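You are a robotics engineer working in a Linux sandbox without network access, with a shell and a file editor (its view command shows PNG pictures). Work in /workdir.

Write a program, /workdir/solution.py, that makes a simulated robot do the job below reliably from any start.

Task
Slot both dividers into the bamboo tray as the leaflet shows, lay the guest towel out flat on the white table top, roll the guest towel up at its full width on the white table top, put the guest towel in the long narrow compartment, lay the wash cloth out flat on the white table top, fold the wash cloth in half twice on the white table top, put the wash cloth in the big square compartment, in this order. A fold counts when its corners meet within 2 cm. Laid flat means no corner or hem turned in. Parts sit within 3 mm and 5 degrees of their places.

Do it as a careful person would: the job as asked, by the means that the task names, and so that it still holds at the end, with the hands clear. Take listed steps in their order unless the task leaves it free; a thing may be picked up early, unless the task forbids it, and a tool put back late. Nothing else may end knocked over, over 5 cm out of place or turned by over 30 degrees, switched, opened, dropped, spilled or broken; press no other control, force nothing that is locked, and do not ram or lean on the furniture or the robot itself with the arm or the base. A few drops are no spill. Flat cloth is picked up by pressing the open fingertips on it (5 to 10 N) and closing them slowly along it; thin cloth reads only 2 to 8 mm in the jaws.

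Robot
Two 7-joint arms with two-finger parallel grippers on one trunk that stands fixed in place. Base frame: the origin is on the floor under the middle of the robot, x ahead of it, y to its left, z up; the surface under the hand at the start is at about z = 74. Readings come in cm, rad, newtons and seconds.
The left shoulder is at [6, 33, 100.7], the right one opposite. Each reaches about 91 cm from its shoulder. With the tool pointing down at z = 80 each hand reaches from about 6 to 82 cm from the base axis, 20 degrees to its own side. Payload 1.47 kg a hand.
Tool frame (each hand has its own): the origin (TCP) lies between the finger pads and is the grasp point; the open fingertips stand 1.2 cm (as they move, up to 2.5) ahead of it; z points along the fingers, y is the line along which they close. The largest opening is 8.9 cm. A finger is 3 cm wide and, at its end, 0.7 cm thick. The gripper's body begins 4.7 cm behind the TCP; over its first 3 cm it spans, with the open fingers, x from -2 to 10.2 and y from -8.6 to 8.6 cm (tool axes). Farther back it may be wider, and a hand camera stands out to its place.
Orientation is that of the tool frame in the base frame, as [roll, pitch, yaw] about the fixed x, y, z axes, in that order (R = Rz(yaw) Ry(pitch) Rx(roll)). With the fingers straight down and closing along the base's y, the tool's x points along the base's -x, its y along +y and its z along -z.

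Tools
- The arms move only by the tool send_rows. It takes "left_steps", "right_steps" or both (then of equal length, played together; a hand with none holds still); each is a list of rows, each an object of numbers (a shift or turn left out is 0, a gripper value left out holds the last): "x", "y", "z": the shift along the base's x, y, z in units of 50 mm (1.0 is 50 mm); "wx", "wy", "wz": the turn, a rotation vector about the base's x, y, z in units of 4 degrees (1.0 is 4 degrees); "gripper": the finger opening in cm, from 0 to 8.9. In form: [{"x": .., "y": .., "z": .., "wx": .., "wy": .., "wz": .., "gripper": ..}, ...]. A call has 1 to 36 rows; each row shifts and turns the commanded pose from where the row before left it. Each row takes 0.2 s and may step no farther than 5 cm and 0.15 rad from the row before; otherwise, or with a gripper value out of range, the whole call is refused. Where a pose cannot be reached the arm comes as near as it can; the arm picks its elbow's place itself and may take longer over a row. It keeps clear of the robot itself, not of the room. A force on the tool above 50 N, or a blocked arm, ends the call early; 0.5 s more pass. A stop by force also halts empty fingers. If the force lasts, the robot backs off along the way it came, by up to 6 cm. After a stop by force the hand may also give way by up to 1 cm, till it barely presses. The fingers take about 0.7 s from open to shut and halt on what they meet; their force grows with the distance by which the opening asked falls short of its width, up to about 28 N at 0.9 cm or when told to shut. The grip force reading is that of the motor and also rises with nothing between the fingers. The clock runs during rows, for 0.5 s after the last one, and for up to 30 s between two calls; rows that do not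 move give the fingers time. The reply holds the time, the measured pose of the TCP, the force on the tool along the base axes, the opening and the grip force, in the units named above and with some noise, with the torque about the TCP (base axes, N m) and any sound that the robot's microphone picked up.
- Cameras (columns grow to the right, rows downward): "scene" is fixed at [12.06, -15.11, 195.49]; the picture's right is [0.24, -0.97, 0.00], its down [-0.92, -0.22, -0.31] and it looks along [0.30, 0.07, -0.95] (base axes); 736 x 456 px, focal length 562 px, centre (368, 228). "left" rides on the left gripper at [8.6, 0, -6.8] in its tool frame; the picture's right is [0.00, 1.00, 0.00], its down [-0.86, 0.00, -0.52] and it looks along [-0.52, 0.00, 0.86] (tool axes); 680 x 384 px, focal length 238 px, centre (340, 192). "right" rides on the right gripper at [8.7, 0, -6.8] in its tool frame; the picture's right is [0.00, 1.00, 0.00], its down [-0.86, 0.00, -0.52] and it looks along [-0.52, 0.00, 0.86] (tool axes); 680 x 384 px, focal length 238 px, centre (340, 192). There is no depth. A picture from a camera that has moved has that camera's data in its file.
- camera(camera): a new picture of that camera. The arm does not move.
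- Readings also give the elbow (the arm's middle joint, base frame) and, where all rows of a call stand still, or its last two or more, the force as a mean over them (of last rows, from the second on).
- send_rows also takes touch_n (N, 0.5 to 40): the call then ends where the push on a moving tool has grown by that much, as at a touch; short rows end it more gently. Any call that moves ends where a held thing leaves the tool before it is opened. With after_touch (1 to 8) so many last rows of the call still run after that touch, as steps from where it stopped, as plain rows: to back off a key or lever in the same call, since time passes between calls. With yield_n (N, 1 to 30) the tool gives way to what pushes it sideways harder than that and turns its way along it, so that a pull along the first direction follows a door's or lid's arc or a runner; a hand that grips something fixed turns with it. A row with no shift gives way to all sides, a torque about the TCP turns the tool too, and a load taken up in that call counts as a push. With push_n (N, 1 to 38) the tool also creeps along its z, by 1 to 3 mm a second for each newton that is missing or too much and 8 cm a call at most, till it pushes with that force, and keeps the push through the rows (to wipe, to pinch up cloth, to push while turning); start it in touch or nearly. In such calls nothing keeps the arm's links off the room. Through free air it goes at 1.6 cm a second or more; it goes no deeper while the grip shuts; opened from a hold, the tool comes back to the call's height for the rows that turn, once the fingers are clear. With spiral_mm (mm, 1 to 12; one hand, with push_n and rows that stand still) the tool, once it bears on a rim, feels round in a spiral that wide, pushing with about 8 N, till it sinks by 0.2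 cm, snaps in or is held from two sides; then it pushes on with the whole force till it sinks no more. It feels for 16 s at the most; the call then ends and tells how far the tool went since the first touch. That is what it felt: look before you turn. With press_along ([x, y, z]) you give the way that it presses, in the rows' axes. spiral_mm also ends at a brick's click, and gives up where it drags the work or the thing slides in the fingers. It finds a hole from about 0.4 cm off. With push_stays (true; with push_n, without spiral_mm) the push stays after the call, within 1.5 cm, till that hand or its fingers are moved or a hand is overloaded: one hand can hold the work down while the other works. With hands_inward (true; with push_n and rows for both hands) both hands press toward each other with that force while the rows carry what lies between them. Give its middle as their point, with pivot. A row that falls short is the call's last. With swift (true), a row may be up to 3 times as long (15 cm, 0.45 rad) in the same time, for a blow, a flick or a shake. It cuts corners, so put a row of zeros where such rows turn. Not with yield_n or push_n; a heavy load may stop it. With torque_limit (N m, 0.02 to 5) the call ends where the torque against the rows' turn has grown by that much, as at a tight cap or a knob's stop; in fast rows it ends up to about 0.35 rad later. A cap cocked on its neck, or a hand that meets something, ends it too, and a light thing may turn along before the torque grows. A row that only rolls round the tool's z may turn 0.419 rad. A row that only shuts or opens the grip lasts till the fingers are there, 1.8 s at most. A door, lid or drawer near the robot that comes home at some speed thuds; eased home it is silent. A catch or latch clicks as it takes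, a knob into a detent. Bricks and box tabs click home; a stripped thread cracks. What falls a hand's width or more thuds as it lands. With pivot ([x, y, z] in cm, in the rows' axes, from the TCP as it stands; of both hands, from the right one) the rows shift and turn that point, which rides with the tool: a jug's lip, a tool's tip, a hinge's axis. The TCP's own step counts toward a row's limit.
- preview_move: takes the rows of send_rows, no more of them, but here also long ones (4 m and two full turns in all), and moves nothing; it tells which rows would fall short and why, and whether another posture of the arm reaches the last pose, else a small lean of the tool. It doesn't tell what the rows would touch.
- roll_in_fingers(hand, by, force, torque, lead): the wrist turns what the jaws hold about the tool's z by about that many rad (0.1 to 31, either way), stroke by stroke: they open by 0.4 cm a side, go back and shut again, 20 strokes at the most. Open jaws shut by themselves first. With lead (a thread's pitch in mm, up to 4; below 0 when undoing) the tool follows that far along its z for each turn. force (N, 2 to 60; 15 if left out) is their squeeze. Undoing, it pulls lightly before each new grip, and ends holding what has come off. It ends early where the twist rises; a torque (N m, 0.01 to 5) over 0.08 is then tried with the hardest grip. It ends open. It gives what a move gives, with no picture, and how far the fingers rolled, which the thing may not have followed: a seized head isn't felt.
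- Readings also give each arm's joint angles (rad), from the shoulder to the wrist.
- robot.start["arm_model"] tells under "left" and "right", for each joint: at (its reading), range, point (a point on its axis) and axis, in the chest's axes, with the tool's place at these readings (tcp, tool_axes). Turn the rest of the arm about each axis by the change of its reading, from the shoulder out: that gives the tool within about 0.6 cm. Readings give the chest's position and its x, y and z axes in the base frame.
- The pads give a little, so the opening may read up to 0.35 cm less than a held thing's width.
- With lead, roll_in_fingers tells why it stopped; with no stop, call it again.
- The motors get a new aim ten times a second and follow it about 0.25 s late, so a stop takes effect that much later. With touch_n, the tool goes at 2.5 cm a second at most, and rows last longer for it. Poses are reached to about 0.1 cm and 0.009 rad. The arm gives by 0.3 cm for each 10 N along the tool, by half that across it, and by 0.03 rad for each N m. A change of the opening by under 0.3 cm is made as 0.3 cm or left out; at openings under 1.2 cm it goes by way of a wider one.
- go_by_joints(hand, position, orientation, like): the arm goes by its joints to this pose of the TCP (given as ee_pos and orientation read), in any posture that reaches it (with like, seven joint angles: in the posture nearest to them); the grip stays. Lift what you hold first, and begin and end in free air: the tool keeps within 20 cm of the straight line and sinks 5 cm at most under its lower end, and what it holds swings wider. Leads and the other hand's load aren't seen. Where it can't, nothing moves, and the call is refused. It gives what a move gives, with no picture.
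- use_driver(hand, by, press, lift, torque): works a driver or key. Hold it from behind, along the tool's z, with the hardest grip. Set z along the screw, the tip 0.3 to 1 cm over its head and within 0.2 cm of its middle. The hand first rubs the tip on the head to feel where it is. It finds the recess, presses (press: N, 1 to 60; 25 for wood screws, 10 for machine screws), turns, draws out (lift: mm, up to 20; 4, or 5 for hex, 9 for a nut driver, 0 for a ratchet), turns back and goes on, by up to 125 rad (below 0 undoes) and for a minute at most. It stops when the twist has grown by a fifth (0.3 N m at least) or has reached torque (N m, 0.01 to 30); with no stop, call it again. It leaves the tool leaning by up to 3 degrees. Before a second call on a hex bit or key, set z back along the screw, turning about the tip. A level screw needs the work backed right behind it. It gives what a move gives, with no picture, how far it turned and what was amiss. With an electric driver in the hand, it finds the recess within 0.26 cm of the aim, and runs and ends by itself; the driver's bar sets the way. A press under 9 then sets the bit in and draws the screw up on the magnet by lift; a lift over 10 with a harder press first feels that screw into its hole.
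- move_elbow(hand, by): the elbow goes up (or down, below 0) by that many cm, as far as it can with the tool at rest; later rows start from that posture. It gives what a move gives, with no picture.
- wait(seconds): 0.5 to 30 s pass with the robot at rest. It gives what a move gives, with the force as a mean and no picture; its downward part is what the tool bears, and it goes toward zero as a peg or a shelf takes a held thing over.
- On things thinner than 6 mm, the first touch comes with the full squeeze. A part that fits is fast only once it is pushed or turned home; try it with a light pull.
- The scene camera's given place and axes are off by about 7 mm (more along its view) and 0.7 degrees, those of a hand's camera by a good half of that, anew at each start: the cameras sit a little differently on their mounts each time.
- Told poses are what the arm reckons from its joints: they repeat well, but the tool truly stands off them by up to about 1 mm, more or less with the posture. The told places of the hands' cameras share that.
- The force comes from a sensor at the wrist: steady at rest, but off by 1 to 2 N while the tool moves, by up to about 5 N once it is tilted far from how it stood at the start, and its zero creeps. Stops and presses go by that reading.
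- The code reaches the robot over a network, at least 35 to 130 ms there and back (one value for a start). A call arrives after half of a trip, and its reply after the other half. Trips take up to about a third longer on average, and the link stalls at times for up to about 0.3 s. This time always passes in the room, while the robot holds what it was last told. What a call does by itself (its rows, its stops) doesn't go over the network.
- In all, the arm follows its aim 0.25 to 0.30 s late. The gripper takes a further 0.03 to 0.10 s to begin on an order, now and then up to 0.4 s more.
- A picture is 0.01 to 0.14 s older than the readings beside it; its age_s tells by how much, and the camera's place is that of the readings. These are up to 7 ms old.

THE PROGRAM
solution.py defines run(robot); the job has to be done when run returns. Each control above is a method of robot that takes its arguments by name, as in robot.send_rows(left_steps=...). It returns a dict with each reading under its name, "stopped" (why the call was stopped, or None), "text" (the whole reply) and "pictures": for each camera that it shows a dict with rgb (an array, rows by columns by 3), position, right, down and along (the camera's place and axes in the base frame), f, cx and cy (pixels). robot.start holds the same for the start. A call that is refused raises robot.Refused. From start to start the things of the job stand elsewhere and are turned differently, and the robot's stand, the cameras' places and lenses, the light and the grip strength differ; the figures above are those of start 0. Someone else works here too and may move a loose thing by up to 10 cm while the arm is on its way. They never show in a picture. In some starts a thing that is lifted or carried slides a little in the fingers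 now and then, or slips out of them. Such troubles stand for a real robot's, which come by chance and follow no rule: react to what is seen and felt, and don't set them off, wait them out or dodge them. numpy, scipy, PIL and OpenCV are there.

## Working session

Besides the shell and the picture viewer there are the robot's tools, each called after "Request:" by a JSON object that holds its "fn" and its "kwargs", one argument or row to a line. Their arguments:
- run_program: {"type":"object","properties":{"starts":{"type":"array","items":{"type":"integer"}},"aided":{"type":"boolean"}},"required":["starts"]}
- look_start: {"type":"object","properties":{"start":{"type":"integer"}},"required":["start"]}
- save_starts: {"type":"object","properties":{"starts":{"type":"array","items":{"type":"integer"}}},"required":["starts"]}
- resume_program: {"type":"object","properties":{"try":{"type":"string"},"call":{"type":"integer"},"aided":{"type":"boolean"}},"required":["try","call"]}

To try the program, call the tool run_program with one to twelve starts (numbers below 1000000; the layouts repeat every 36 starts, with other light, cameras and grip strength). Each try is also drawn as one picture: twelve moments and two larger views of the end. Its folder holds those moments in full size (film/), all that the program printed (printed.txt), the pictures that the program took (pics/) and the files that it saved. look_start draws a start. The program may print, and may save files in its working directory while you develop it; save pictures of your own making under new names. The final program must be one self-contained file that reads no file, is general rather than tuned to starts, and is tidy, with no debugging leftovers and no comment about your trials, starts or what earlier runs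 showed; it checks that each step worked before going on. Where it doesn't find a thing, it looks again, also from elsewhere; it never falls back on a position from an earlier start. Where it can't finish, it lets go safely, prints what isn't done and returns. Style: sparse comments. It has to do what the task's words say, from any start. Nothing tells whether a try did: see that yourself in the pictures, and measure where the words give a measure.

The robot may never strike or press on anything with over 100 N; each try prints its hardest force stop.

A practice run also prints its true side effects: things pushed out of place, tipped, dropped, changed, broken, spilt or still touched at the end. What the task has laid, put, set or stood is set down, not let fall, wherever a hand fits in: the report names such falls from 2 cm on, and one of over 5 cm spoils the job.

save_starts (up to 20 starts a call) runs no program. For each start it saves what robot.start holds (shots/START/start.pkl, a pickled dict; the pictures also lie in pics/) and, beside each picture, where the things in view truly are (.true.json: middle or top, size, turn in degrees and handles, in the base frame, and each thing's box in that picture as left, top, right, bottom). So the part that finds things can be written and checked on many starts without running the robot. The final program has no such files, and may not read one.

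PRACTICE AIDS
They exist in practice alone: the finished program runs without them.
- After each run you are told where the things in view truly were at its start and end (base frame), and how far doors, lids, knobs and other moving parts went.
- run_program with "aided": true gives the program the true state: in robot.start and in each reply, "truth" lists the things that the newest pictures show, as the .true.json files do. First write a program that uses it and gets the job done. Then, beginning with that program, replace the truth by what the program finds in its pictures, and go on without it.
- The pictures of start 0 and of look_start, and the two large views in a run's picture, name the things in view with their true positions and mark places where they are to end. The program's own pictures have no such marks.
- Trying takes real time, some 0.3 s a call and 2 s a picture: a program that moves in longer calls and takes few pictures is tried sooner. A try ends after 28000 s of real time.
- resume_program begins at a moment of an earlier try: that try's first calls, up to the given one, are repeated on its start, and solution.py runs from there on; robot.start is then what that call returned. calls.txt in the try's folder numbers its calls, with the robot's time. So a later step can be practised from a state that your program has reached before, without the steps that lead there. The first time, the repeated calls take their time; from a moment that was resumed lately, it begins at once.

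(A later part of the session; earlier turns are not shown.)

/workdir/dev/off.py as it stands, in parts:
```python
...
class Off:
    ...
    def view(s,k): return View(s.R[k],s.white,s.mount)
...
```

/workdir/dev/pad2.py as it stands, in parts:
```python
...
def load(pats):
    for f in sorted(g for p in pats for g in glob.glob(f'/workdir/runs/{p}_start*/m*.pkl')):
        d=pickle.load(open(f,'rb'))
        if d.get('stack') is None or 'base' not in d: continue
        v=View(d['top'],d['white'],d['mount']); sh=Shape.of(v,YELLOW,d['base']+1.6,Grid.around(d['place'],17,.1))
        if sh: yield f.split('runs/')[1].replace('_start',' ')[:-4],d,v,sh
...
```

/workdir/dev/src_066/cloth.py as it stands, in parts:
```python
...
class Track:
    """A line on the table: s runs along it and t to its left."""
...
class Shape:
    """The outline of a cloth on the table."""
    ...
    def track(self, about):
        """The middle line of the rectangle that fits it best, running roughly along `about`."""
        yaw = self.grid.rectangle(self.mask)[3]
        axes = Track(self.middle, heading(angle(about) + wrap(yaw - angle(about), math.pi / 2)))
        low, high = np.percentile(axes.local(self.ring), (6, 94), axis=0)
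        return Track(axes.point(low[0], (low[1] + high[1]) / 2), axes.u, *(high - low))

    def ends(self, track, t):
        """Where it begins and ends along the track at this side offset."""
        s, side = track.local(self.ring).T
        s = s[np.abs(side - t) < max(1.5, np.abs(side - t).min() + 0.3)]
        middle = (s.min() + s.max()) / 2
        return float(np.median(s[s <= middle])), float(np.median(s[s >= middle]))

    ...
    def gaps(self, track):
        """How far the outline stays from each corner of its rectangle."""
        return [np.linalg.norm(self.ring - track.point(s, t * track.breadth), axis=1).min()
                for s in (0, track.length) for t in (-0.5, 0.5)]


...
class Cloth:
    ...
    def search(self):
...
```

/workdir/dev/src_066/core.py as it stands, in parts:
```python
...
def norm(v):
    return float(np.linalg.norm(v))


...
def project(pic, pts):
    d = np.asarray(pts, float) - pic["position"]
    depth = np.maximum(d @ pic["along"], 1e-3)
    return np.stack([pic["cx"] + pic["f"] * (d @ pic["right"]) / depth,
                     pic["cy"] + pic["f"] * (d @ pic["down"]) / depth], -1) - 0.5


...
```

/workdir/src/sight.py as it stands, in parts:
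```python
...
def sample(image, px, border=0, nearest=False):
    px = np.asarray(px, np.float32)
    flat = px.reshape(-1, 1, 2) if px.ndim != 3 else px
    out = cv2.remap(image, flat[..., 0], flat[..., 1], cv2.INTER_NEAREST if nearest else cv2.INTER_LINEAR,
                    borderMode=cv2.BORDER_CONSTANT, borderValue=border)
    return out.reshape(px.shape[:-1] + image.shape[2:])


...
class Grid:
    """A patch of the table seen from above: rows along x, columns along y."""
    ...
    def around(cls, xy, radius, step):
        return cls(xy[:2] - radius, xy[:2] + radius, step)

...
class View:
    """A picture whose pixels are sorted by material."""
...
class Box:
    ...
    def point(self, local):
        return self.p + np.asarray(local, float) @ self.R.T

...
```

```bash
cd /workdir; cat dev/clothlog.py dev/drv_full.py dev/f1chk.py dev/hooks.py dev/lg.sh dev/build.py
```

```text
from hooks import *
from wash import *
import cloth, os
from PIL import Image
START=int(os.getcwd().split('start')[-1]) if 'start' in os.getcwd() else 0
def T(c): return truth().get(c.name)
N=[0]
def label(c,xy):
    t=c.true
    if not t: return '?'
    d=[norm(vec(*k[:2])-xy) for k in t['own_corners']]; i=int(np.argmin(d))
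    return f'{i}@{d[i]:.1f}' if d[i]<4 else '-'
def draw(c,shape,extra=None):
    m=shape.middle; g=Grid(m-27,m+27,0.18)
    im=sample(c.view.pic['rgb'],project(c.view.pic,g.points(LYING))); im=np.clip(im*(200/max(np.percentile(im,85),1)),0,255).astype(np.uint8)[::-1,::-1].copy()
    def uv(p): q=g.cell(p[:2]); return (int(im.shape[1]-q[0]),int(im.shape[0]-q[1]))
    for k in shape.corners: cv2.circle(im,uv(k.xy),int(2+5*k.quality),(0,0,255),1)
    if c.true:
        for i,k in enumerate(c.true['own_corners']): cv2.putText(im,str(i),uv(vec(*k)),0,.5,(255,0,0),1); cv2.circle(im,uv(vec(*k)),2,(255,0,0),-1)
    for h,p in (extra or {}).items(): cv2.line(im,uv(p.xy-p.across*3),uv(p.xy+p.across*3),(255,0,255) if h=='left' else (0,255,255),2)
    cv2.putText(im,f'{N[0]} c{c.at_call} a{shape.area/c.size[0]/c.size[1]:.2f} o{c.true and c.true.get("lies_open")}',(3,14),0,.5,(0,0,0),2)
    Image.fromarray(im).save(f'v{N[0]:02d}{c.name[0]}.png')
_look=Cloth.look
def look(c,*a,**k):
    s=_look(c,*a,**k); c.true=T(c); c.shape=s; N[0]+=1; c.at_call=CALLS[0]; draw(c,s)
    pickle.dump(dict(pic=c.view.pic,true=c.true,white=c.b.white,kind=c.kind,front=c.b.front,lane=c.b.lane,mount=c.b.mount,near=c.b.near,left=c.b.left,tray=c.b.tray),open(f'v{N[0]:02d}.pkl','wb'))
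    t=s.track(AHEAD)
    log('look',N[0],c.name[0],f'a{s.area/c.size.prod():.2f}',c.true and c.true.get('lies_open'),f'o{t.origin.round(1)} {math.degrees(angle(t.u)):.0f}d {t.length:.1f}x{t.breadth:.1f} gap{max(s.gaps(t)):.1f}',c.true and c.true.get('top_z')); return s
Cloth.look=look
_pinch=Cloth.pinch
def pinch(c,p,y,*a,**k):
    draw(c,c.shape,p); r=_pinch(c,p,y,*a,**k); log('pinch',[(label(c,p[h].corner.xy) if p[h].corner else h[0],c.b.width(h),round(norm(c.b.pose(h)[4:6]),2)) for h in p]); return r
Cloth.pinch=pinch
W=lambda c,*a:(fmt(a),[c.b.width(h) for h in HANDS])
trace(Cloth,'pull_taut',W); trace(Cloth,'lay',W); trace(Bench,'find_lane',lambda b:fmt((b.near,b.left,b.front,b.lane)))
_holding=Cloth.holding
def holding(c,*h): r=_holding(c,*h); c.widths=[c.b.width(k) for k in h]; return r
Cloth.holding=holding
M=[0]
def profile(c,track,tag='',s=3.0):
    """side view of the roll's left end"""
    b=c.b; end=track.point(s,track.breadth/2); yaw=angle(track.v)
    b.rest('right')
    b.travel({'left':pose(at(end+track.v*5,85),yaw,-track.v*.3)},92); b.go({'left':pose(at(end+track.v*4.7,80.5),yaw,-track.v*.45)})
    pic=b.picture('left'); M[0]+=1; k=16
    S,Z=np.meshgrid(np.arange(-9,15,1/k),np.arange(82,73,-1/k)); P=np.dstack([end[0]+S*track.u[0],end[1]+S*track.u[1],Z])
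    im=sample(pic['rgb'],project(pic,P)); im=np.clip(im*(215/np.percentile(im,90)),0,255).astype(np.uint8)
    for x in range(0,24): cv2.line(im,(x*k,9*k-(10 if x%5==1 else 4)),(x*k,9*k),(255,0,0),1)
    cv2.putText(im,f'{M[0]} {tag}',(5,16),0,.5,(0,0,255),2); Image.fromarray(im).save(f'p{M[0]:02d}.png')
    b.go({'left':pose(at(end+track.v*5,88),yaw,-track.v*.3)})
def prepared(robot,lane=None):
    resume(robot); b=Bench(robot); RIG[0]=b
    from dv import truth0
    t=truth0(START); tb=t['white table top']['top']; b.near,b.left=tb[0]-35.2,tb[1]+70.3
    b.tray=Box.standing(TRAY,t['bamboo tray']['centre'],math.radians(t['bamboo tray']['yaw']))
    for h in HANDS:
        if b.now[h+'_grasp_force']>8: b.grip[h]=0.0
    if lane is not None: b.front,b.lane=max(b.near+3.5,37),lane
    return b
def calibrated(b,run):
    import glob
    for f in sorted(glob.glob(f'/workdir/runs/{run}/v*.pkl')):
        d=pickle.load(open(f,'rb'))
        if np.abs(d['pic']['right']-pickle.load(open(f,'rb'))['pic']['right']).max()==0 and 'mount' in d: b.mount,b.white,b.front,b.lane,b.near,b.left,b.tray=d['mount'],d['white'],d['front'],d['lane'],d['near'],d['left'],d['tray']; return

def meet(c):
    if not T(c): return log("corners unseen")
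    k=np.array(T(c)['own_corners']); d=[round(norm((k[i]-k[j])[:2]),1) for i in range(4) for j in range(i)]
    log('corners',k.tolist(),sorted(d),T(c)['top_z'])
def snap(b,hand='right'):
    M[0]+=1; Image.fromarray(b.picture(hand)['rgb']).save(f'p{M[0]:02d}.png')
trace(WashCloth,'lay_edge',lambda c,*a:c.widths)
CLOSE=[False]
def order_of(c):
    k=np.array(T(c)['own_corners']); i=np.argsort(k[:,0]); return sorted(i[:2],key=lambda j:-k[j,1])+sorted(i[2:],key=lambda j:-k[j,1])
_f1=WashCloth.first_fold
def first_fold(c,sh):
    c.order=order_of(c) if T(c) else None; r=_f1(c,sh); s=Shape.of(c.view,c.kind,TABLE+.7); t=s.track(AHEAD); e=''
    if T(c) and c.order:
        nl,nr,fl,fr=np.array(T(c)['own_corners'])[c.order]; e=f'{(nl-fl)[:2].round(1)} {(nr-fr)[:2].round(1)}'
    log('FOLD1',r is not None,f'{t.length:.1f}x{t.breadth:.1f} gap{max(s.gaps(t)):.1f}',e); return r
WashCloth.first_fold=first_fold
_ti=WashCloth.tidy
def tidy(c,base):
    c.measures=None; r=_ti(c,base); e=''; M[0]+=1; st=None
    s=Shape.of(c.view,c.kind,base+1.6)
    if T(c) and c.order and s:
        nl,nr,fl,fr=np.array(T(c)['own_corners'])[c.order]; st=np.array([fr,nr,nl,fl]); loc=s.track(LEFTWARD).local(st[:,:2]); loc-=loc.min(0)
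        e='max %.1f s%s t%s'%(distance.pdist(loc).max(),loc[:,0].round(1),loc[:,1].round(1))
    log('TIDY' if base==TABLE else 'TRAY',r is not None,None if c.measures is None else c.measures.round(1),e)
    pickle.dump(dict(top=c.view.raw,white=c.b.white['right'],mount=c.b.mount['right'],stack=st,base=base,place=c.place),open(f'm{M[0]:02d}.pkl','wb'))
    g=Grid.around(c.place,13,.1); im=sample(c.view.pic['rgb'],project(c.view.pic,g.points(base+1.6)))[::-1,::-1].copy()
    cv2.putText(im,f'{M[0]} {r is not None} {e[:8]}',(3,16),0,.6,(0,0,255),2); Image.fromarray(im).save(f'm{M[0]:02d}.png')
    return r
WashCloth.tidy=tidy
_in=Cloth.in_tray
def in_tray(c,*a):
    r=_in(c,*a); log('in_tray',c.name,r,T(c) and T(c)['top_z']); Image.fromarray(c.view.pic['rgb']).save(f't{CALLS[0]:03d}.png'); pickle.dump(dict(pic=c.view.pic,true=T(c),white=c.b.white['right'],tray=c.b.tray),open(f't{CALLS[0]:03d}.pkl','wb'))
    return r
Cloth.in_tray=in_tray
for n in ('flatten','set_down','retrieve','park','slide'): trace(Cloth,n)
trace(Cloth,'shake_out',lambda c,s,l:f'layered={l} {c.widths}')
for k in (Towel,WashCloth): trace(k,'stow'); trace(k,'shape_up')
trace(Towel,'wrap_tail',lambda c,*a:c.widths); trace(Towel,'flip',lambda c,*a:c.widths)
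trace(Bench,'refind_tray')
_ch=Cloth.check_hold
def check_hold(c,*h):
    if not c.holding(*h): log('LOST',c.name,h,c.widths)
    _ch(c,*h)
Cloth.check_hold=check_hold
trace(Towel,'tuck_tail')
PROFILE=[0]
_pr=Towel.progress
def progress(c,lo,hi):
    try: s,t=_pr(c,lo,hi)
    except Slipped: log('BADROLL',lo,round(hi,1)); t=c.shape.track(AHEAD); PROFILE[0] and profile(c,t,'BAD',t.length/2); raise
    if PROFILE[0] and t.length<PROFILE[0]: profile(c,t,f'{t.length:.1f} c{CALLS[0]}',3)
    return s,t
Towel.progress=progress
CAP=[1500]
_l2=Cloth.look
def look2(c):
    if c.b.now['t']>CAP[0]: raise Failed('time cap')
    return _l2(c)
Cloth.look=look2
import sys; sys.path[:0]=['/workdir/dev']
from clothlog import *
import main
for n in ('locate','pick_standing','pick_lying','slot','seated','drag','run'): trace(Slotter,n)
for n in ('survey','finish'): trace(Bench,n)
def run(robot):
    main.run(robot); log('END')
import sys,glob,re,json,pickle; sys.path[:0]=['/workdir/dev','/workdir/src']
from dv import grid
from wash import *
ims=[];rows=[]
for spec in sys.argv[1:]:
    d='/workdir/runs/'+spec
    for l in open(d+'/log.txt'):
        m=re.search(r'look (\d+) w',l)
        if m: n=int(m[1])
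        m=re.match(r'\[(\d+) .*FOLD1 (\S+) (\S+ \S+) (.*)',l)
        if m:
            z=pickle.load(open(d+f'/v{n:02d}.pkl','rb'))
            v=View(z['pic'],z['white']['right'],np.zeros(6)); s0=Shape.of(v,YELLOW); sh=Shape.of(v,YELLOW,TABLE+.7,Grid.around(s0.middle,22,.15))
            tr=sh.track(AHEAD)
            light=cv2.GaussianBlur(sample(v.light,project(v.pic,sh.grid.points(TABLE+.7))),(0,0),1)
            g=np.hypot(*np.gradient(light,sh.grid.step))
            inner=ndimage.distance_transform_edt(sh.mask)*sh.grid.step>2.0
            e=[sh.grid.area(inner&(g>k)) for k in (.06,.09,.13)]
            rows.append((e[1],spec,m[2],m[3],m[4],np.round(e,1)))
            ims.append((e[1],np.clip(g*1200,0,255).astype(np.uint8)[::-1,::-1,None].repeat(3,2).copy()))
for r in sorted(rows,key=lambda r:-r[0]): print(*r[1:])
grid([i for _,i in sorted(ims,key=lambda r:-r[0])[:15]],5,250)
import sys; sys.path[:0]=['/workdir/src','/workdir/dev']
import numpy as np, math, pickle, time, functools, traceback
import core
from core import *
np.set_printoptions(precision=2,suppress=True,linewidth=200)
LOG=open('log.txt','a',buffering=1)
RIG=[None]
def log(*a):
    t=RIG[0].now.get('t',0) if RIG[0] else 0
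    print(f'[{CALLS[0]} {t:.0f}s]',*a,file=LOG)
CALLS=[0]
def truth(rig=None): return {t['name']:t for t in (rig or RIG[0]).now.get('truth',[])}
_take=Rig.take
def take(self,r):
    RIG[0]=self; CALLS[0]+=1
    r=_take(self,r)
    for k in r:
        if 'sound' in k or 'heard' in k: log('SOUND',k,r[k])
    return r
Rig.take=take
_send=Rig.send
def send(self,rows,**o):
    try: r=_send(self,rows,**o)
    except Slipped as e: log('SLIPPED',str(e)[:50],*[(self.pose(h)[:3],self.width(h)) for h in rows]); raise
    if r and not ("touch_n" in o and "as much as was asked" in r): log("STOP",o,r[:110],*[(self.pose(h)[:3],self.force(h)) for h in rows])
    return r
Rig.send=send
def fmt(v):
    if hasattr(v,'yaw') and hasattr(v,'size'): return f'Box({v.p},{math.degrees(v.yaw):.1f})'
    if isinstance(v,(float,np.floating)): return f'{v:.2f}'
    if isinstance(v,(tuple,list)): return '('+', '.join(fmt(x) for x in v[:8])+')'
    s=str(v); return type(v).__name__ if ' object at ' in s or len(s)>150 else s
def trace(owner,name,after=None):
    f=getattr(owner,name)
    @functools.wraps(f)
    def g(*a,**k):
        r=f(*a,**k); log(name,'->',fmt(r),after(*a,**k) if after else ''); return r
    setattr(owner,name,g)
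def resume(robot):
    if 'arm_model' not in robot.start or 'left_ee_pos' not in robot.start:
        s=robot.wait(seconds=0.5); s['arm_model']=pickle.load(open('/workdir/shots/0/start.pkl','rb'))['arm_model']; robot.start=s
#!/bin/bash
# lg.sh RUN pattern starts...
r=$1; p=$2; shift; shift
for s in "$@"; do echo "== $s"; egrep "$p" /workdir/runs/${r}_start$s/log.txt | sed 's/  */ /g; s/stopped in row//; s/the force on the tool changed by as much as was asked; the commanded pose now [a-z]*/TOUCH/; s/the commanded pose is now the measured one//; s/array//g; s/\[ /[/g; s/ \]/]/g; s/ -> None//' | cut -c1-${W:-200}; done
import re,sys
out=[]
for n in ('core','sight','bench','wood','cloth','towel','wash','main'):
    s=open(f'/workdir/src/{n}.py').read()
    s=re.sub(r'^from \w+ import \*\n+','',s,flags=re.M)
    out.append(s.strip('\n'))
head='"""Slots the dividers into the bamboo tray, rolls the guest towel, folds the wash cloth and stows both."""\n'
open(sys.argv[1] if len(sys.argv)>1 else '/workdir/solution.py','w').write(head+'\n\n\n'.join(out)+'\n')

import ast,collections
t=ast.parse('\n'.join(out)); names=[]
for n in t.body:
    if isinstance(n,(ast.FunctionDef,ast.ClassDef)): names.append(n.name)
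    elif isinstance(n,ast.Assign): names+=[k.id for g in n.targets for k in ast.walk(g) if isinstance(k,ast.Name)]
print('dup',[k for k,v in collections.Counter(names).items() if v>1])
```

```bash
cd /workdir; cat src/towel.py; sed -n 285,345p src/cloth.py
```

```text
from cloth import *

# ---------------------------------------------------------------- the guest towel

SPREAD = {"left": 8.0, "right": -8.0}
ABREAST = {h: (0, t) for h, t in SPREAD.items()}
NARROW = vec(-10.05, 0, 0), vec(9.5, 33.0)


class Towel(Cloth):
    def __init__(self, bench):
        super().__init__(bench, GREEN, vec(27.6, 39.6), "guest towel")

    def nearest(self, track, margin, least):
        """The s along the track that keeps `margin` from the table's edge and is at least at x = `least`."""
        return track.s_at(max(self.b.near + margin + 14 * abs(track.u[1]), least))

    def turn_hem(self, shape):
        """The first turn: the near hem over onto the towel."""
        track = shape.track(AHEAD)
        begin = self.scoop(shape, track, SPREAD, 3.0, 0.1)
        s = min(self.nearest(track, 2.5, 37), begin - 1)
        end = (s + 10.3, 1.7, -0.6)
        self.stroke(track, ABREAST, [(begin, 0.8, 0, 0), (s + 1, 0.8, 0, 0)], 10)
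        self.stroke(track, ABREAST, [(s + 3.1, 2.5, 0, 0), (s + 5.8, 3.6, -0.3, 0), (s + 8.5, 3.2, -0.6, 0), (*end, 0)], 8)
        self.let_go(track, ABREAST, *end, 1.5)
        self.place = track.point(s + 22)

    def flip(self, shape):
        """Take the fold and bring it over the hem, which makes the core of the roll."""
        track, lean, thick, opening = shape.track(AHEAD), 0.44, 0.8, 4.0
        raised = Shape.of(self.view, self.kind, TABLE + 0.95)
        spots = {h: (raised.ends(track, t)[0], t) for h, t in SPREAD.items()}

        def jaws(s, z, gap, grip):
            return s + gap / 2 * math.cos(lean), z + gap / 2 * math.sin(lean), lean, grip

        self.hover(track, spots, 0.2, opening)
        stations = [jaws(s, z, opening, opening) for s, z in ((-1.5, 5), (-1, 0.4), (-0.1, 0.4))]
        for grip in np.linspace(opening, 0, 9)[1:]:
            gap = max(grip, thick)
            stations.append(jaws((opening - gap) * 0.3 - 0.1, 0.4, gap, grip))
        self.stroke(track, spots, stations + stations[-1:] * 2, 15)
        if not self.holding(*HANDS):
            raise Missed(self.name)
        pivot = min(self.nearest(track, 2.5, np.clip(40 - self.b.lane / 2, 34, 38)), 3)
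        end = (pivot + 5.3, 1.6, -0.6)
        self.stroke(track, ABREAST, [(pivot - 0.9, 1.5, 0.17, 0), (pivot - 0.9, 4.0, 0.1, 0), (pivot, 5.6, -0.26, 0),
                                     (pivot + 3.4, 4.4, -0.5, 0), (*end, 0)], 8)
        self.let_go(track, ABREAST, *end, thick + 0.6)
        self.place = track.point(pivot + track.length / 2 - 3)

    def hover(self, track, spots, lean, opening):
        self.yaws = self.outward(track, spots)
        self.b.travel({h: self.reaching(h, at(track.point(*spot), TABLE + 9), self.yaws[h], track.u * lean, opening)
                       for h, spot in spots.items()}, 88)

    def wrap_tail(self, shape, width, height):
        """Bring the tail from the far side over the roll."""
        back, bite, r = shape.track(-AHEAD), 3.2, height / 2 + 0.3
        sides = {"left": -10.5, "right": 10.5}
        begin = self.scoop(shape, back, sides, bite, 0.08)
        far = back.length - width + r
        free, arc = far - begin + 0.4, []
        for a in np.linspace(0.35, math.pi, 9):
            s, z = vec(far, r) - vec(math.sin(a), math.cos(a)) * r + vec(-math.cos(a), 0.8 * math.sin(a)) * max(free - r * a, 0)
            arc.append(vec(s, z + 0.6, -0.3 * (a / math.pi) ** 2, 0))
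        beyond = arc[-1][0] - back.length
        arc.append(vec(arc[-1][0] - np.clip(0.25 * (beyond - 3), 0, 1), max(arc[-1][1] - 0.6 * max(beyond - 3, 0), 1.6), -0.3, 0))
        shift = min(self.nearest(back, 4.5, 38) - arc[-1][0], 0)
        stations = [(begin, 1.2, 0, 0), (begin + shift, 1.2, 0, 0)] + [p + vec(shift, 0, 0, 0) for p in arc]
        spots = {h: (0, t) for h, t in sides.items()}
        self.stroke(back, spots, stations, 10, sideways=False)
        self.check_hold(*HANDS)
        self.unhand(back, spots, *stations[-1][:3], 3.5)
        self.place = back.point(back.length + shift + max(beyond + bite, 0) / 2 - width / 2)

    def tuck_tail(self, track, width, grip, hanging):
        """Lift the roll and set it down on the tail, which then trails on the far side again."""
        raised = Shape.of(self.view, self.kind, TABLE + 1.8)
        spots = {h: (raised.ends(track, t)[1] - width / 2, t) for h, t in SPREAD.items()}
        middle = np.mean([s for s, _ in spots.values()])
        tail, opening, end = max(middle - width / 2, 0), min(width + 2, OPEN), self.nearest(track, 6.5, 42)
        lean, height = np.clip(0.2 * (4.0 - tail), -0.4, 0.3), max(tail, hanging) + 6
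        self.hover(track, spots, 0, opening)
        self.stroke(track, spots, [(0, 0.8, 0, g) for g in (*np.linspace(opening, grip, 6), grip, grip)], 12)
        self.stroke(track, ABREAST, [(middle, 3, 0, grip), (end + height + 1, height, 0.3, grip), (end + 5, 2.2, 0.4, grip),
                                     (end + 1, 1.7, max(lean, 0), grip), (end, 1.4, lean, grip)], 10)
        self.stroke(track, ABREAST, [(end, 1.4, lean, grip + 1.5), (end, 1.5, 0.7 * lean, width), (end, 1.5, 0.7 * lean, width),
                                     (end - 2.5 * lean, 8, 0, width)], 8)
        self.place = track.point(end + max(tail - 5, 0) / 2)

    def progress(self, least, most):
        """Its outline and its track, if it is still square and as long as expected."""
        shape = self.look()
        track = shape.track(AHEAD)
        if (abs(track.breadth - self.size[0] - 0.7) > 2.2 or not least < track.length < most or abs(track.u[1]) > 0.4
                or shape.area < 0.78 * track.length * track.breadth):
            raise Slipped(self.name)
        return shape, track

    def shape_up(self, shape):
        """Roll it up: make a core, then wind the rest round it half a turn at a time."""
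        self.turn_hem(shape)
        shape, track = self.progress(28, 37)
        self.attempt(self.flip, shape)
        shape, track = self.progress(22, track.length - 2.5)
        for width, height, grip in ((5.5, 2.4, 1.8), (5.8, 3.6, 2.2), (6.5, 4.2, 2.4)):
            hanging = track.length - 11
            self.attempt(self.wrap_tail, shape, width, height)
            shape, track = self.progress(5, track.length - 1.5)
            self.tuck_tail(track, width + 0.5, grip, hanging)
            shape, track = self.progress(5, track.length + 3.5)
            if track.length < 12.2:
                return Shape.of(self.view, self.kind, TABLE + 2.3)
        return None

    def stow(self, shape):
        """Carry the roll by its middle and lower it slantwise, so that the tail's end is swept under it."""
        b, track = self.b, shape.track(AHEAD)
        near, far = shape.ends(track, 0)
        middle = track.point(near + min((far - near) / 2, 3.8))
        yaw = b.yaw("right", middle, angle(track.v), math.pi)

        def around(z, grip):
            return self.reaching("right", at(middle, TABLE + z), yaw, grip=grip, way=track.v)

        def over(s, z, grip=2.8):
            goal = b.tray.point(NARROW[0])[:2]
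            turned = b.yaw("right", goal, b.tray.yaw + math.pi / 2, math.pi)
            u = heading(angle(track.u) + turned - yaw)
            return self.reaching("right", at(goal + u * s, FLOOR + z), turned, grip=grip, way=perp(u))

        b.travel({"right": around(7, OPEN)}, 90)
        if b.move({"right": around(0.6, OPEN)}, touch_n=5):
            b.go({"right": around(7, OPEN)}, 10)
            raise Missed(self.name)
        b.go({"right": [around(0.5, grip) for grip in (7.5, 6, 4.5, 2.8, 2.8)]}, 10)
        b.go({"right": b.within_reach("right", moved(b.pose("right"), dz=18))}, 10)
        self.over_tray(lambda: over(3, 18))
        b.go({"right": [over(3, 18), over(3, 7.5)]}, 10)
        b.move({"right": [over(1.8, 4.6), over(-0.8, 1.6), over(0, 0.8)]}, touch_n=8)
        P = b.pose("right")
        b.go({"right": [moved(P, grip=4.2), moved(P, grip=5.5), moved(P, grip=5.5), moved(P, dz=10, grip=5.5)]}, 8)
        extent = self.in_tray(*NARROW, 3.0)
        return extent is not None and extent[1] > 24

    def shake_out(self, shape, layered):
        """Hang it from one hand, by its top layer or by a corner, and lay it out across the lane."""
        b = self.b
        b.rest("right")
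        corner = max(self.corners(shape), key=lambda c: c.quality - 0.02 * norm(c.xy - self.home), default=None)
        if layered or not corner:
            pinch, grip, push = Pinch(shape.core(), perp(heading(shape.grid.rectangle(shape.mask)[3]))), 3.5, 3
        else:
            pinch, grip, push = Pinch(corner.xy + corner.inward * 2, corner.inward), 6.0, 6
        yaw = b.yaw("left", pinch.xy, angle(perp(pinch.across)), math.pi)
        if not self.pinch({"left": pinch}, {"left": yaw}, grip, 8, push=push):
            raise Slipped(self.name)
        height, end = 0.95 * norm(self.size), vec(b.front + 8, b.lane + 4)
        way = [at(pinch.xy, 8), at(self.home, height * 0.6), at(end + LEFTWARD * 0.85 * height, height),
               at(end + LEFTWARD * 0.5 * height, 0.5 * height), at(end + LEFTWARD * 5, 4), at(end, 1.5)]
        b.go({"left": [self.reaching("left", p + UP * TABLE, yaw) for p in way]}, 14)
        self.release(["left"])
        self.place = end + LEFTWARD * 0.4 * height

    def retrieve(self, shape):
        """Lift the cloth out of the tray, or from beside it, and bring it to the lane."""
        b = self.b
        b.rest("left")
        view = b.look_down("right", shape.middle, 36)
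        if not b.track_tray(view):
            b.refind_tray()
        shape = Shape.of(view, self.kind, TABLE + 2.5) or shape
        depth, spots = shape.depth()[shape.mask], shape.grid.xy[shape.mask]
        x, y = ((spots - b.tray.p[:2]) @ b.tray.R[:2, :2]).T
        walls = (np.abs(np.abs(x) - TRAY[0] / 2), np.abs(x - CROSS[0]), np.abs(np.abs(y) - TRAY[1] / 2) - 2,
                 np.where(x > CROSS[0], np.abs(y - CROSS[1]) - 2, 9))
        spot = spots[np.argmax(np.minimum(depth + 1, np.min(walls, 0)))]
        yaw = b.yaw("right", spot, b.tray.yaw, math.pi)
        if self.pinch({"right": Pinch(spot, perp(heading(yaw)))}, {"right": yaw}, 5.0, 10):
            high = [at(spot, TABLE + 32), vec(b.front + 20, b.lane + 12, TABLE + 32)]
            b.go({"right": [b.within_reach("right", self.reaching("right", p, yaw)) for p in high]}, 14)
        self.set_down()

    def in_lane(self, kind):
        """Whether the last look showed any of that material in the lane."""
        b = self.b
        grid = Grid((b.front, b.lane), (b.front + 42, min(b.lane + 30, b.left - 24)), 0.5)
        return grid.area(self.view.kinds(grid.points(LYING)) == kind) > 12

    def park(self):
        """Out of the lane, lengthwise along the table's left edge."""
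        b = self.b
        self.place = None
        for _ in range(4):
            shape = self.look()
            if shape.ring[:, 1].min() > min(b.lane + 33, b.left - 23) and shape.ring[:, 0].min() > b.near + 24:
                return
            _, length, breadth, yaw = shape.grid.rectangle(shape.mask)
            try:
                side = np.clip(b.lane + 33 + breadth, b.left - 1.5, b.left + 2.5) - breadth / 2
                self.slide(shape, vec(min(b.near + 50, 80), min(side, b.lane + 50)), wrap(-yaw, math.pi))
            except (Slipped, Blocked):
                self.set_down()

    # -- laying flat
```

```bash
cd /workdir/dev; cat > f1gap.py <<'E'
import sys,glob,re,json,pickle; sys.path[:0]=['/workdir/dev','/workdir/src']
from wash import *
np.set_printoptions(precision=1,suppress=True,linewidth=200,floatmode='fixed',sign=' ')
def rim(sh,view,track,t,thr,far=4):
    start=sh.ends(track,t)[0]; s=np.arange(-1,5.5,.1)
    lines=np.array([[at(track.point(start+k,t+j),sh.z) for k in s] for j in np.linspace(-.7,.7,7)])
    light=sample(view.light,project(view.pic,lines)).mean(0)
    g=np.gradient(light,.1); g=np.abs(g-ndimage.median_filter(g,21,mode='nearest'))
    idx=np.flatnonzero((g>thr)&(g==ndimage.maximum_filter1d(g,5))&(s<far)&(s>0))
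    return (s[idx[-1]] if len(idx) else 0.0)
rows=[]
for d in sorted(glob.glob('/workdir/runs/06[5-7]_start*')):
    for l in open(d+'/log.txt'):
        m=re.search(r'look (\d+) w',l)
        if m: n=int(m[1])
        m=re.match(r'\[(\d+) .*FOLD1 (\S+) (\S+ \S+) (.*)',l)
        if m and m[4].strip():
            z=pickle.load(open(d+f'/v{n:02d}.pkl','rb'))
            v=View(z['pic'],z['white']['right'],np.zeros(6)); s0=Shape.of(v,YELLOW); sh=Shape.of(v,YELLOW,TABLE+.7,Grid.around(s0.middle,22,.15))
            tr=sh.track(AHEAD); e=np.array([float(x) for x in re.findall(r'-?\d+\.\d*',m[4])]).reshape(2,2)@np.array([tr.u,tr.v]).T
            L=Track(tr.point(tr.length/2,tr.breadth/2),-tr.v); R=Track(tr.point(tr.length/2,-tr.breadth/2),tr.v); B=Track(tr.point(tr.length),-tr.u)
            w=tr.length/2-2.5
            meas=[rim(sh,v,L,w,.06),rim(sh,v,B,-tr.breadth/2+3.5,.06),rim(sh,v,R,-w,.06),rim(sh,v,B,tr.breadth/2-3.5,.06)]
            rows.append((norm(e[0]),d[-13:],m[2],m[3],e.ravel(),np.array(meas),np.array(sh.gaps(tr))[2:]))
for r in sorted(rows,key=lambda r:r[0]): print('%.1f'%r[0],*r[1:])
E
python3 f1gap.py
```

```text
0.6 065_start1226 True 13.7x28.0 gap0.6 [-0.1 -0.6 -0.5 -0.5] [ 0.1  0.1  0.0  0.0] [ 0.6  0.6]
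0.7 066_start1265 True 13.7x28.0 gap0.8 [-0.0 -0.7 -0.9 -0.4] [ 0.1  0.0  0.0  0.7] [ 0.7  0.4]
0.7 066_start1263 True 14.0x28.0 gap0.9 [-0.3 -0.7  0.3 -0.5] [ 0.7  0.0  0.0  0.0] [ 0.8  0.8]
0.8 066_start1260 True 13.8x28.0 gap0.8 [-0.3 -0.7 -0.4 -0.6] [ 0.5  0.0  0.0  0.1] [ 0.5  0.6]
0.8 067_start1312 True 13.7x28.1 gap0.5 [ 0.1 -0.8 -0.0 -0.7] [ 0.3  0.1  0.0  0.0] [ 0.4  0.4]
0.8 066_start1264 True 13.7x28.0 gap0.8 [-0.3 -0.8 -1.5 -0.8] [ 0.7  0.2  0.0  1.3] [ 0.9  0.8]
0.9 065_start1238 True 13.6x27.9 gap0.5 [ 0.1 -0.9  0.2 -0.5] [ 0.3  0.0  0.0  0.0] [ 0.3  0.3]
1.1 065_start1235 True 13.9x28.0 gap0.7 [ 0.1 -1.1  0.2 -0.5] [ 0.3  0.1  0.0  0.0] [ 0.5  0.6]
1.1 066_start1277 True 13.7x28.1 gap1.0 [ 0.0 -1.1 -1.8 -0.9] [ 0.3  0.1  0.0  1.1] [ 1.0  0.6]
1.2 065_start1232 True 13.8x27.9 gap0.8 [ 0.4 -1.1  0.1 -0.6] [ 0.5  0.0  0.0  0.1] [ 0.5  0.7]
1.2 067_start1321 True 13.5x28.0 gap0.6 [-0.1 -1.2 -0.3 -0.7] [ 0.3  0.0  0.0  0.2] [ 0.5  0.5]
1.3 067_start1324 True 13.5x28.0 gap0.4 [-0.9 -0.9  0.2 -0.5] [ 0.2  0.4  0.0  0.0] [ 0.4  0.2]
1.3 065_start1224 False 13.8x28.5 gap1.5 [ 0.2 -1.3 -1.6 -1.6] [ 1.3  0.0  0.0  1.1] [ 1.5  0.7]
1.3 067_start1312 True 13.6x28.0 gap0.6 [-0.0 -1.3 -0.7 -0.5] [ 0.6  0.1  0.0  0.5] [ 0.6  0.2]
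1.3 067_start1315 False 13.9x28.6 gap1.3 [-0.1 -1.3 -2.0 -1.1] [ 1.1  0.4  0.0  1.9] [ 1.3  0.8]
1.3 066_start1274 True 13.9x28.4 gap0.9 [ 0.5 -1.2 -1.1 -0.8] [ 0.7  0.0  0.0  0.6] [ 1.0  0.7]
1.4 065_start1230 True 13.9x28.2 gap0.8 [ 0.7 -1.1 -0.8 -0.7] [ 0.5  0.0  0.0  0.4] [ 0.8  0.7]
1.4 066_start1262 True 13.8x28.0 gap0.7 [ 0.0 -1.4  0.1 -0.7] [ 1.2  0.0  0.0  0.0] [ 0.6  0.7]
1.4 067_start1303 True 13.5x28.2 gap0.5 [ 0.2 -1.4 -0.3 -0.5] [ 0.6  0.1  0.0  0.1] [ 0.5  0.3]
1.4 065_start1239 True 13.8x28.1 gap1.0 [ 1.0 -1.0  0.6 -0.7] [ 0.4  0.0  0.0  0.0] [ 0.5  1.0]
1.5 067_start1312 True 13.6x28.1 gap0.6 [-0.6 -1.3 -0.0 -1.0] [ 0.7  0.1  0.0  0.1] [ 0.4  0.4]
1.5 067_start1297 True 13.5x28.4 gap0.7 [ 0.2 -1.5 -0.9 -0.6] [ 0.8  0.1  0.0  0.2] [ 0.6  0.3]
1.5 067_start1327 True 13.6x28.0 gap0.5 [-0.7 -1.3 -0.1 -0.7] [ 0.5  0.2  0.0  0.0] [ 0.4  0.3]
1.5 067_start1318 True 13.6x28.3 gap0.8 [-0.9 -1.3 -0.5 -1.2] [ 0.6  0.3  0.0  0.1] [ 0.6  0.2]
1.5 066_start1266 True 13.9x28.1 gap1.2 [-0.2 -1.5 -1.3 -1.2] [ 1.5  0.0  0.0  1.2] [ 1.2  1.0]
1.6 065_start1227 True 13.8x28.2 gap0.9 [ 0.5 -1.5  0.0 -0.9] [ 1.1  0.0  0.0  0.0] [ 0.5  1.0]
1.7 065_start1234 True 14.0x28.2 gap1.3 [ 1.1 -1.3 -1.4 -1.0] [ 0.8  0.0  0.0  1.0] [ 1.2  1.0]
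1.7 065_start1228 True 13.9x27.5 gap0.8 [ 0.2 -1.7  0.1 -0.4] [ 0.9  0.3  0.0  2.2] [ 0.6  0.7]
1.7 067_start1306 True 13.7x28.4 gap0.7 [-0.4 -1.7 -0.2 -0.8] [ 1.1  0.1  0.0  0.2] [ 0.5  0.7]
1.7 067_start1309 True 13.8x28.4 gap0.9 [-0.3 -1.7 -0.1 -1.6] [ 0.9  0.1  0.0  0.1] [ 0.6  0.5]
1.7 066_start1272 True 13.8x28.2 gap0.8 [ 0.6 -1.6 -0.1 -0.8] [ 0.7  0.0  0.0  0.0] [ 0.4  0.7]
1.9 067_start1321 True 13.9x28.6 gap1.3 [ 1.2 -1.5 -0.2 -0.9] [ 0.9  0.0  0.0  0.0] [ 0.5  1.2]
2.0 066_start1281 False 14.0x28.5 gap1.9 [ 1.0 -1.7  0.0 -1.4] [ 0.0  3.6  0.0  0.0] [ 0.5  1.8]
2.0 067_start1315 True 13.5x28.4 gap0.8 [ 0.3 -2.0 -0.5 -1.0] [ 1.0  0.1  0.0  0.3] [ 0.5  0.7]
2.0 066_start1270 True 13.5x28.3 gap0.8 [ 0.4 -2.0  0.0 -0.9] [ 1.3  0.0  0.0  0.1] [ 0.3  0.6]
2.3 067_start1303 True 13.6x28.5 gap0.9 [ 0.5 -2.2 -0.5 -0.9] [ 1.2  0.1  0.0  0.1] [ 0.8  0.6]
2.3 067_start1309 True 13.6x28.4 gap0.9 [ 0.3 -2.2 -0.6 -1.4] [ 1.4  0.1  0.0  0.0] [ 0.7  0.8]
2.3 065_start1229 True 14.1x28.2 gap1.1 [ 1.6 -1.6  0.4 -1.1] [ 0.9  0.1  0.0  0.0] [ 0.3  1.2]
2.3 067_start1330 True 13.7x28.3 gap0.7 [ 0.2 -2.3 -0.1 -0.8] [ 1.3  0.0  0.0  0.2] [ 0.4  0.6]
2.6 065_start1224 True 14.3x28.2 gap1.4 [ 1.8 -1.9 -0.0 -1.2] [ 0.7  0.1  0.0  0.1] [ 0.7  1.4]
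2.7 067_start1315 False 13.7x28.9 gap1.6 [ 1.3 -2.3 -0.9 -1.4] [ 2.1  0.0  0.0  0.3] [ 0.8  1.6]
```

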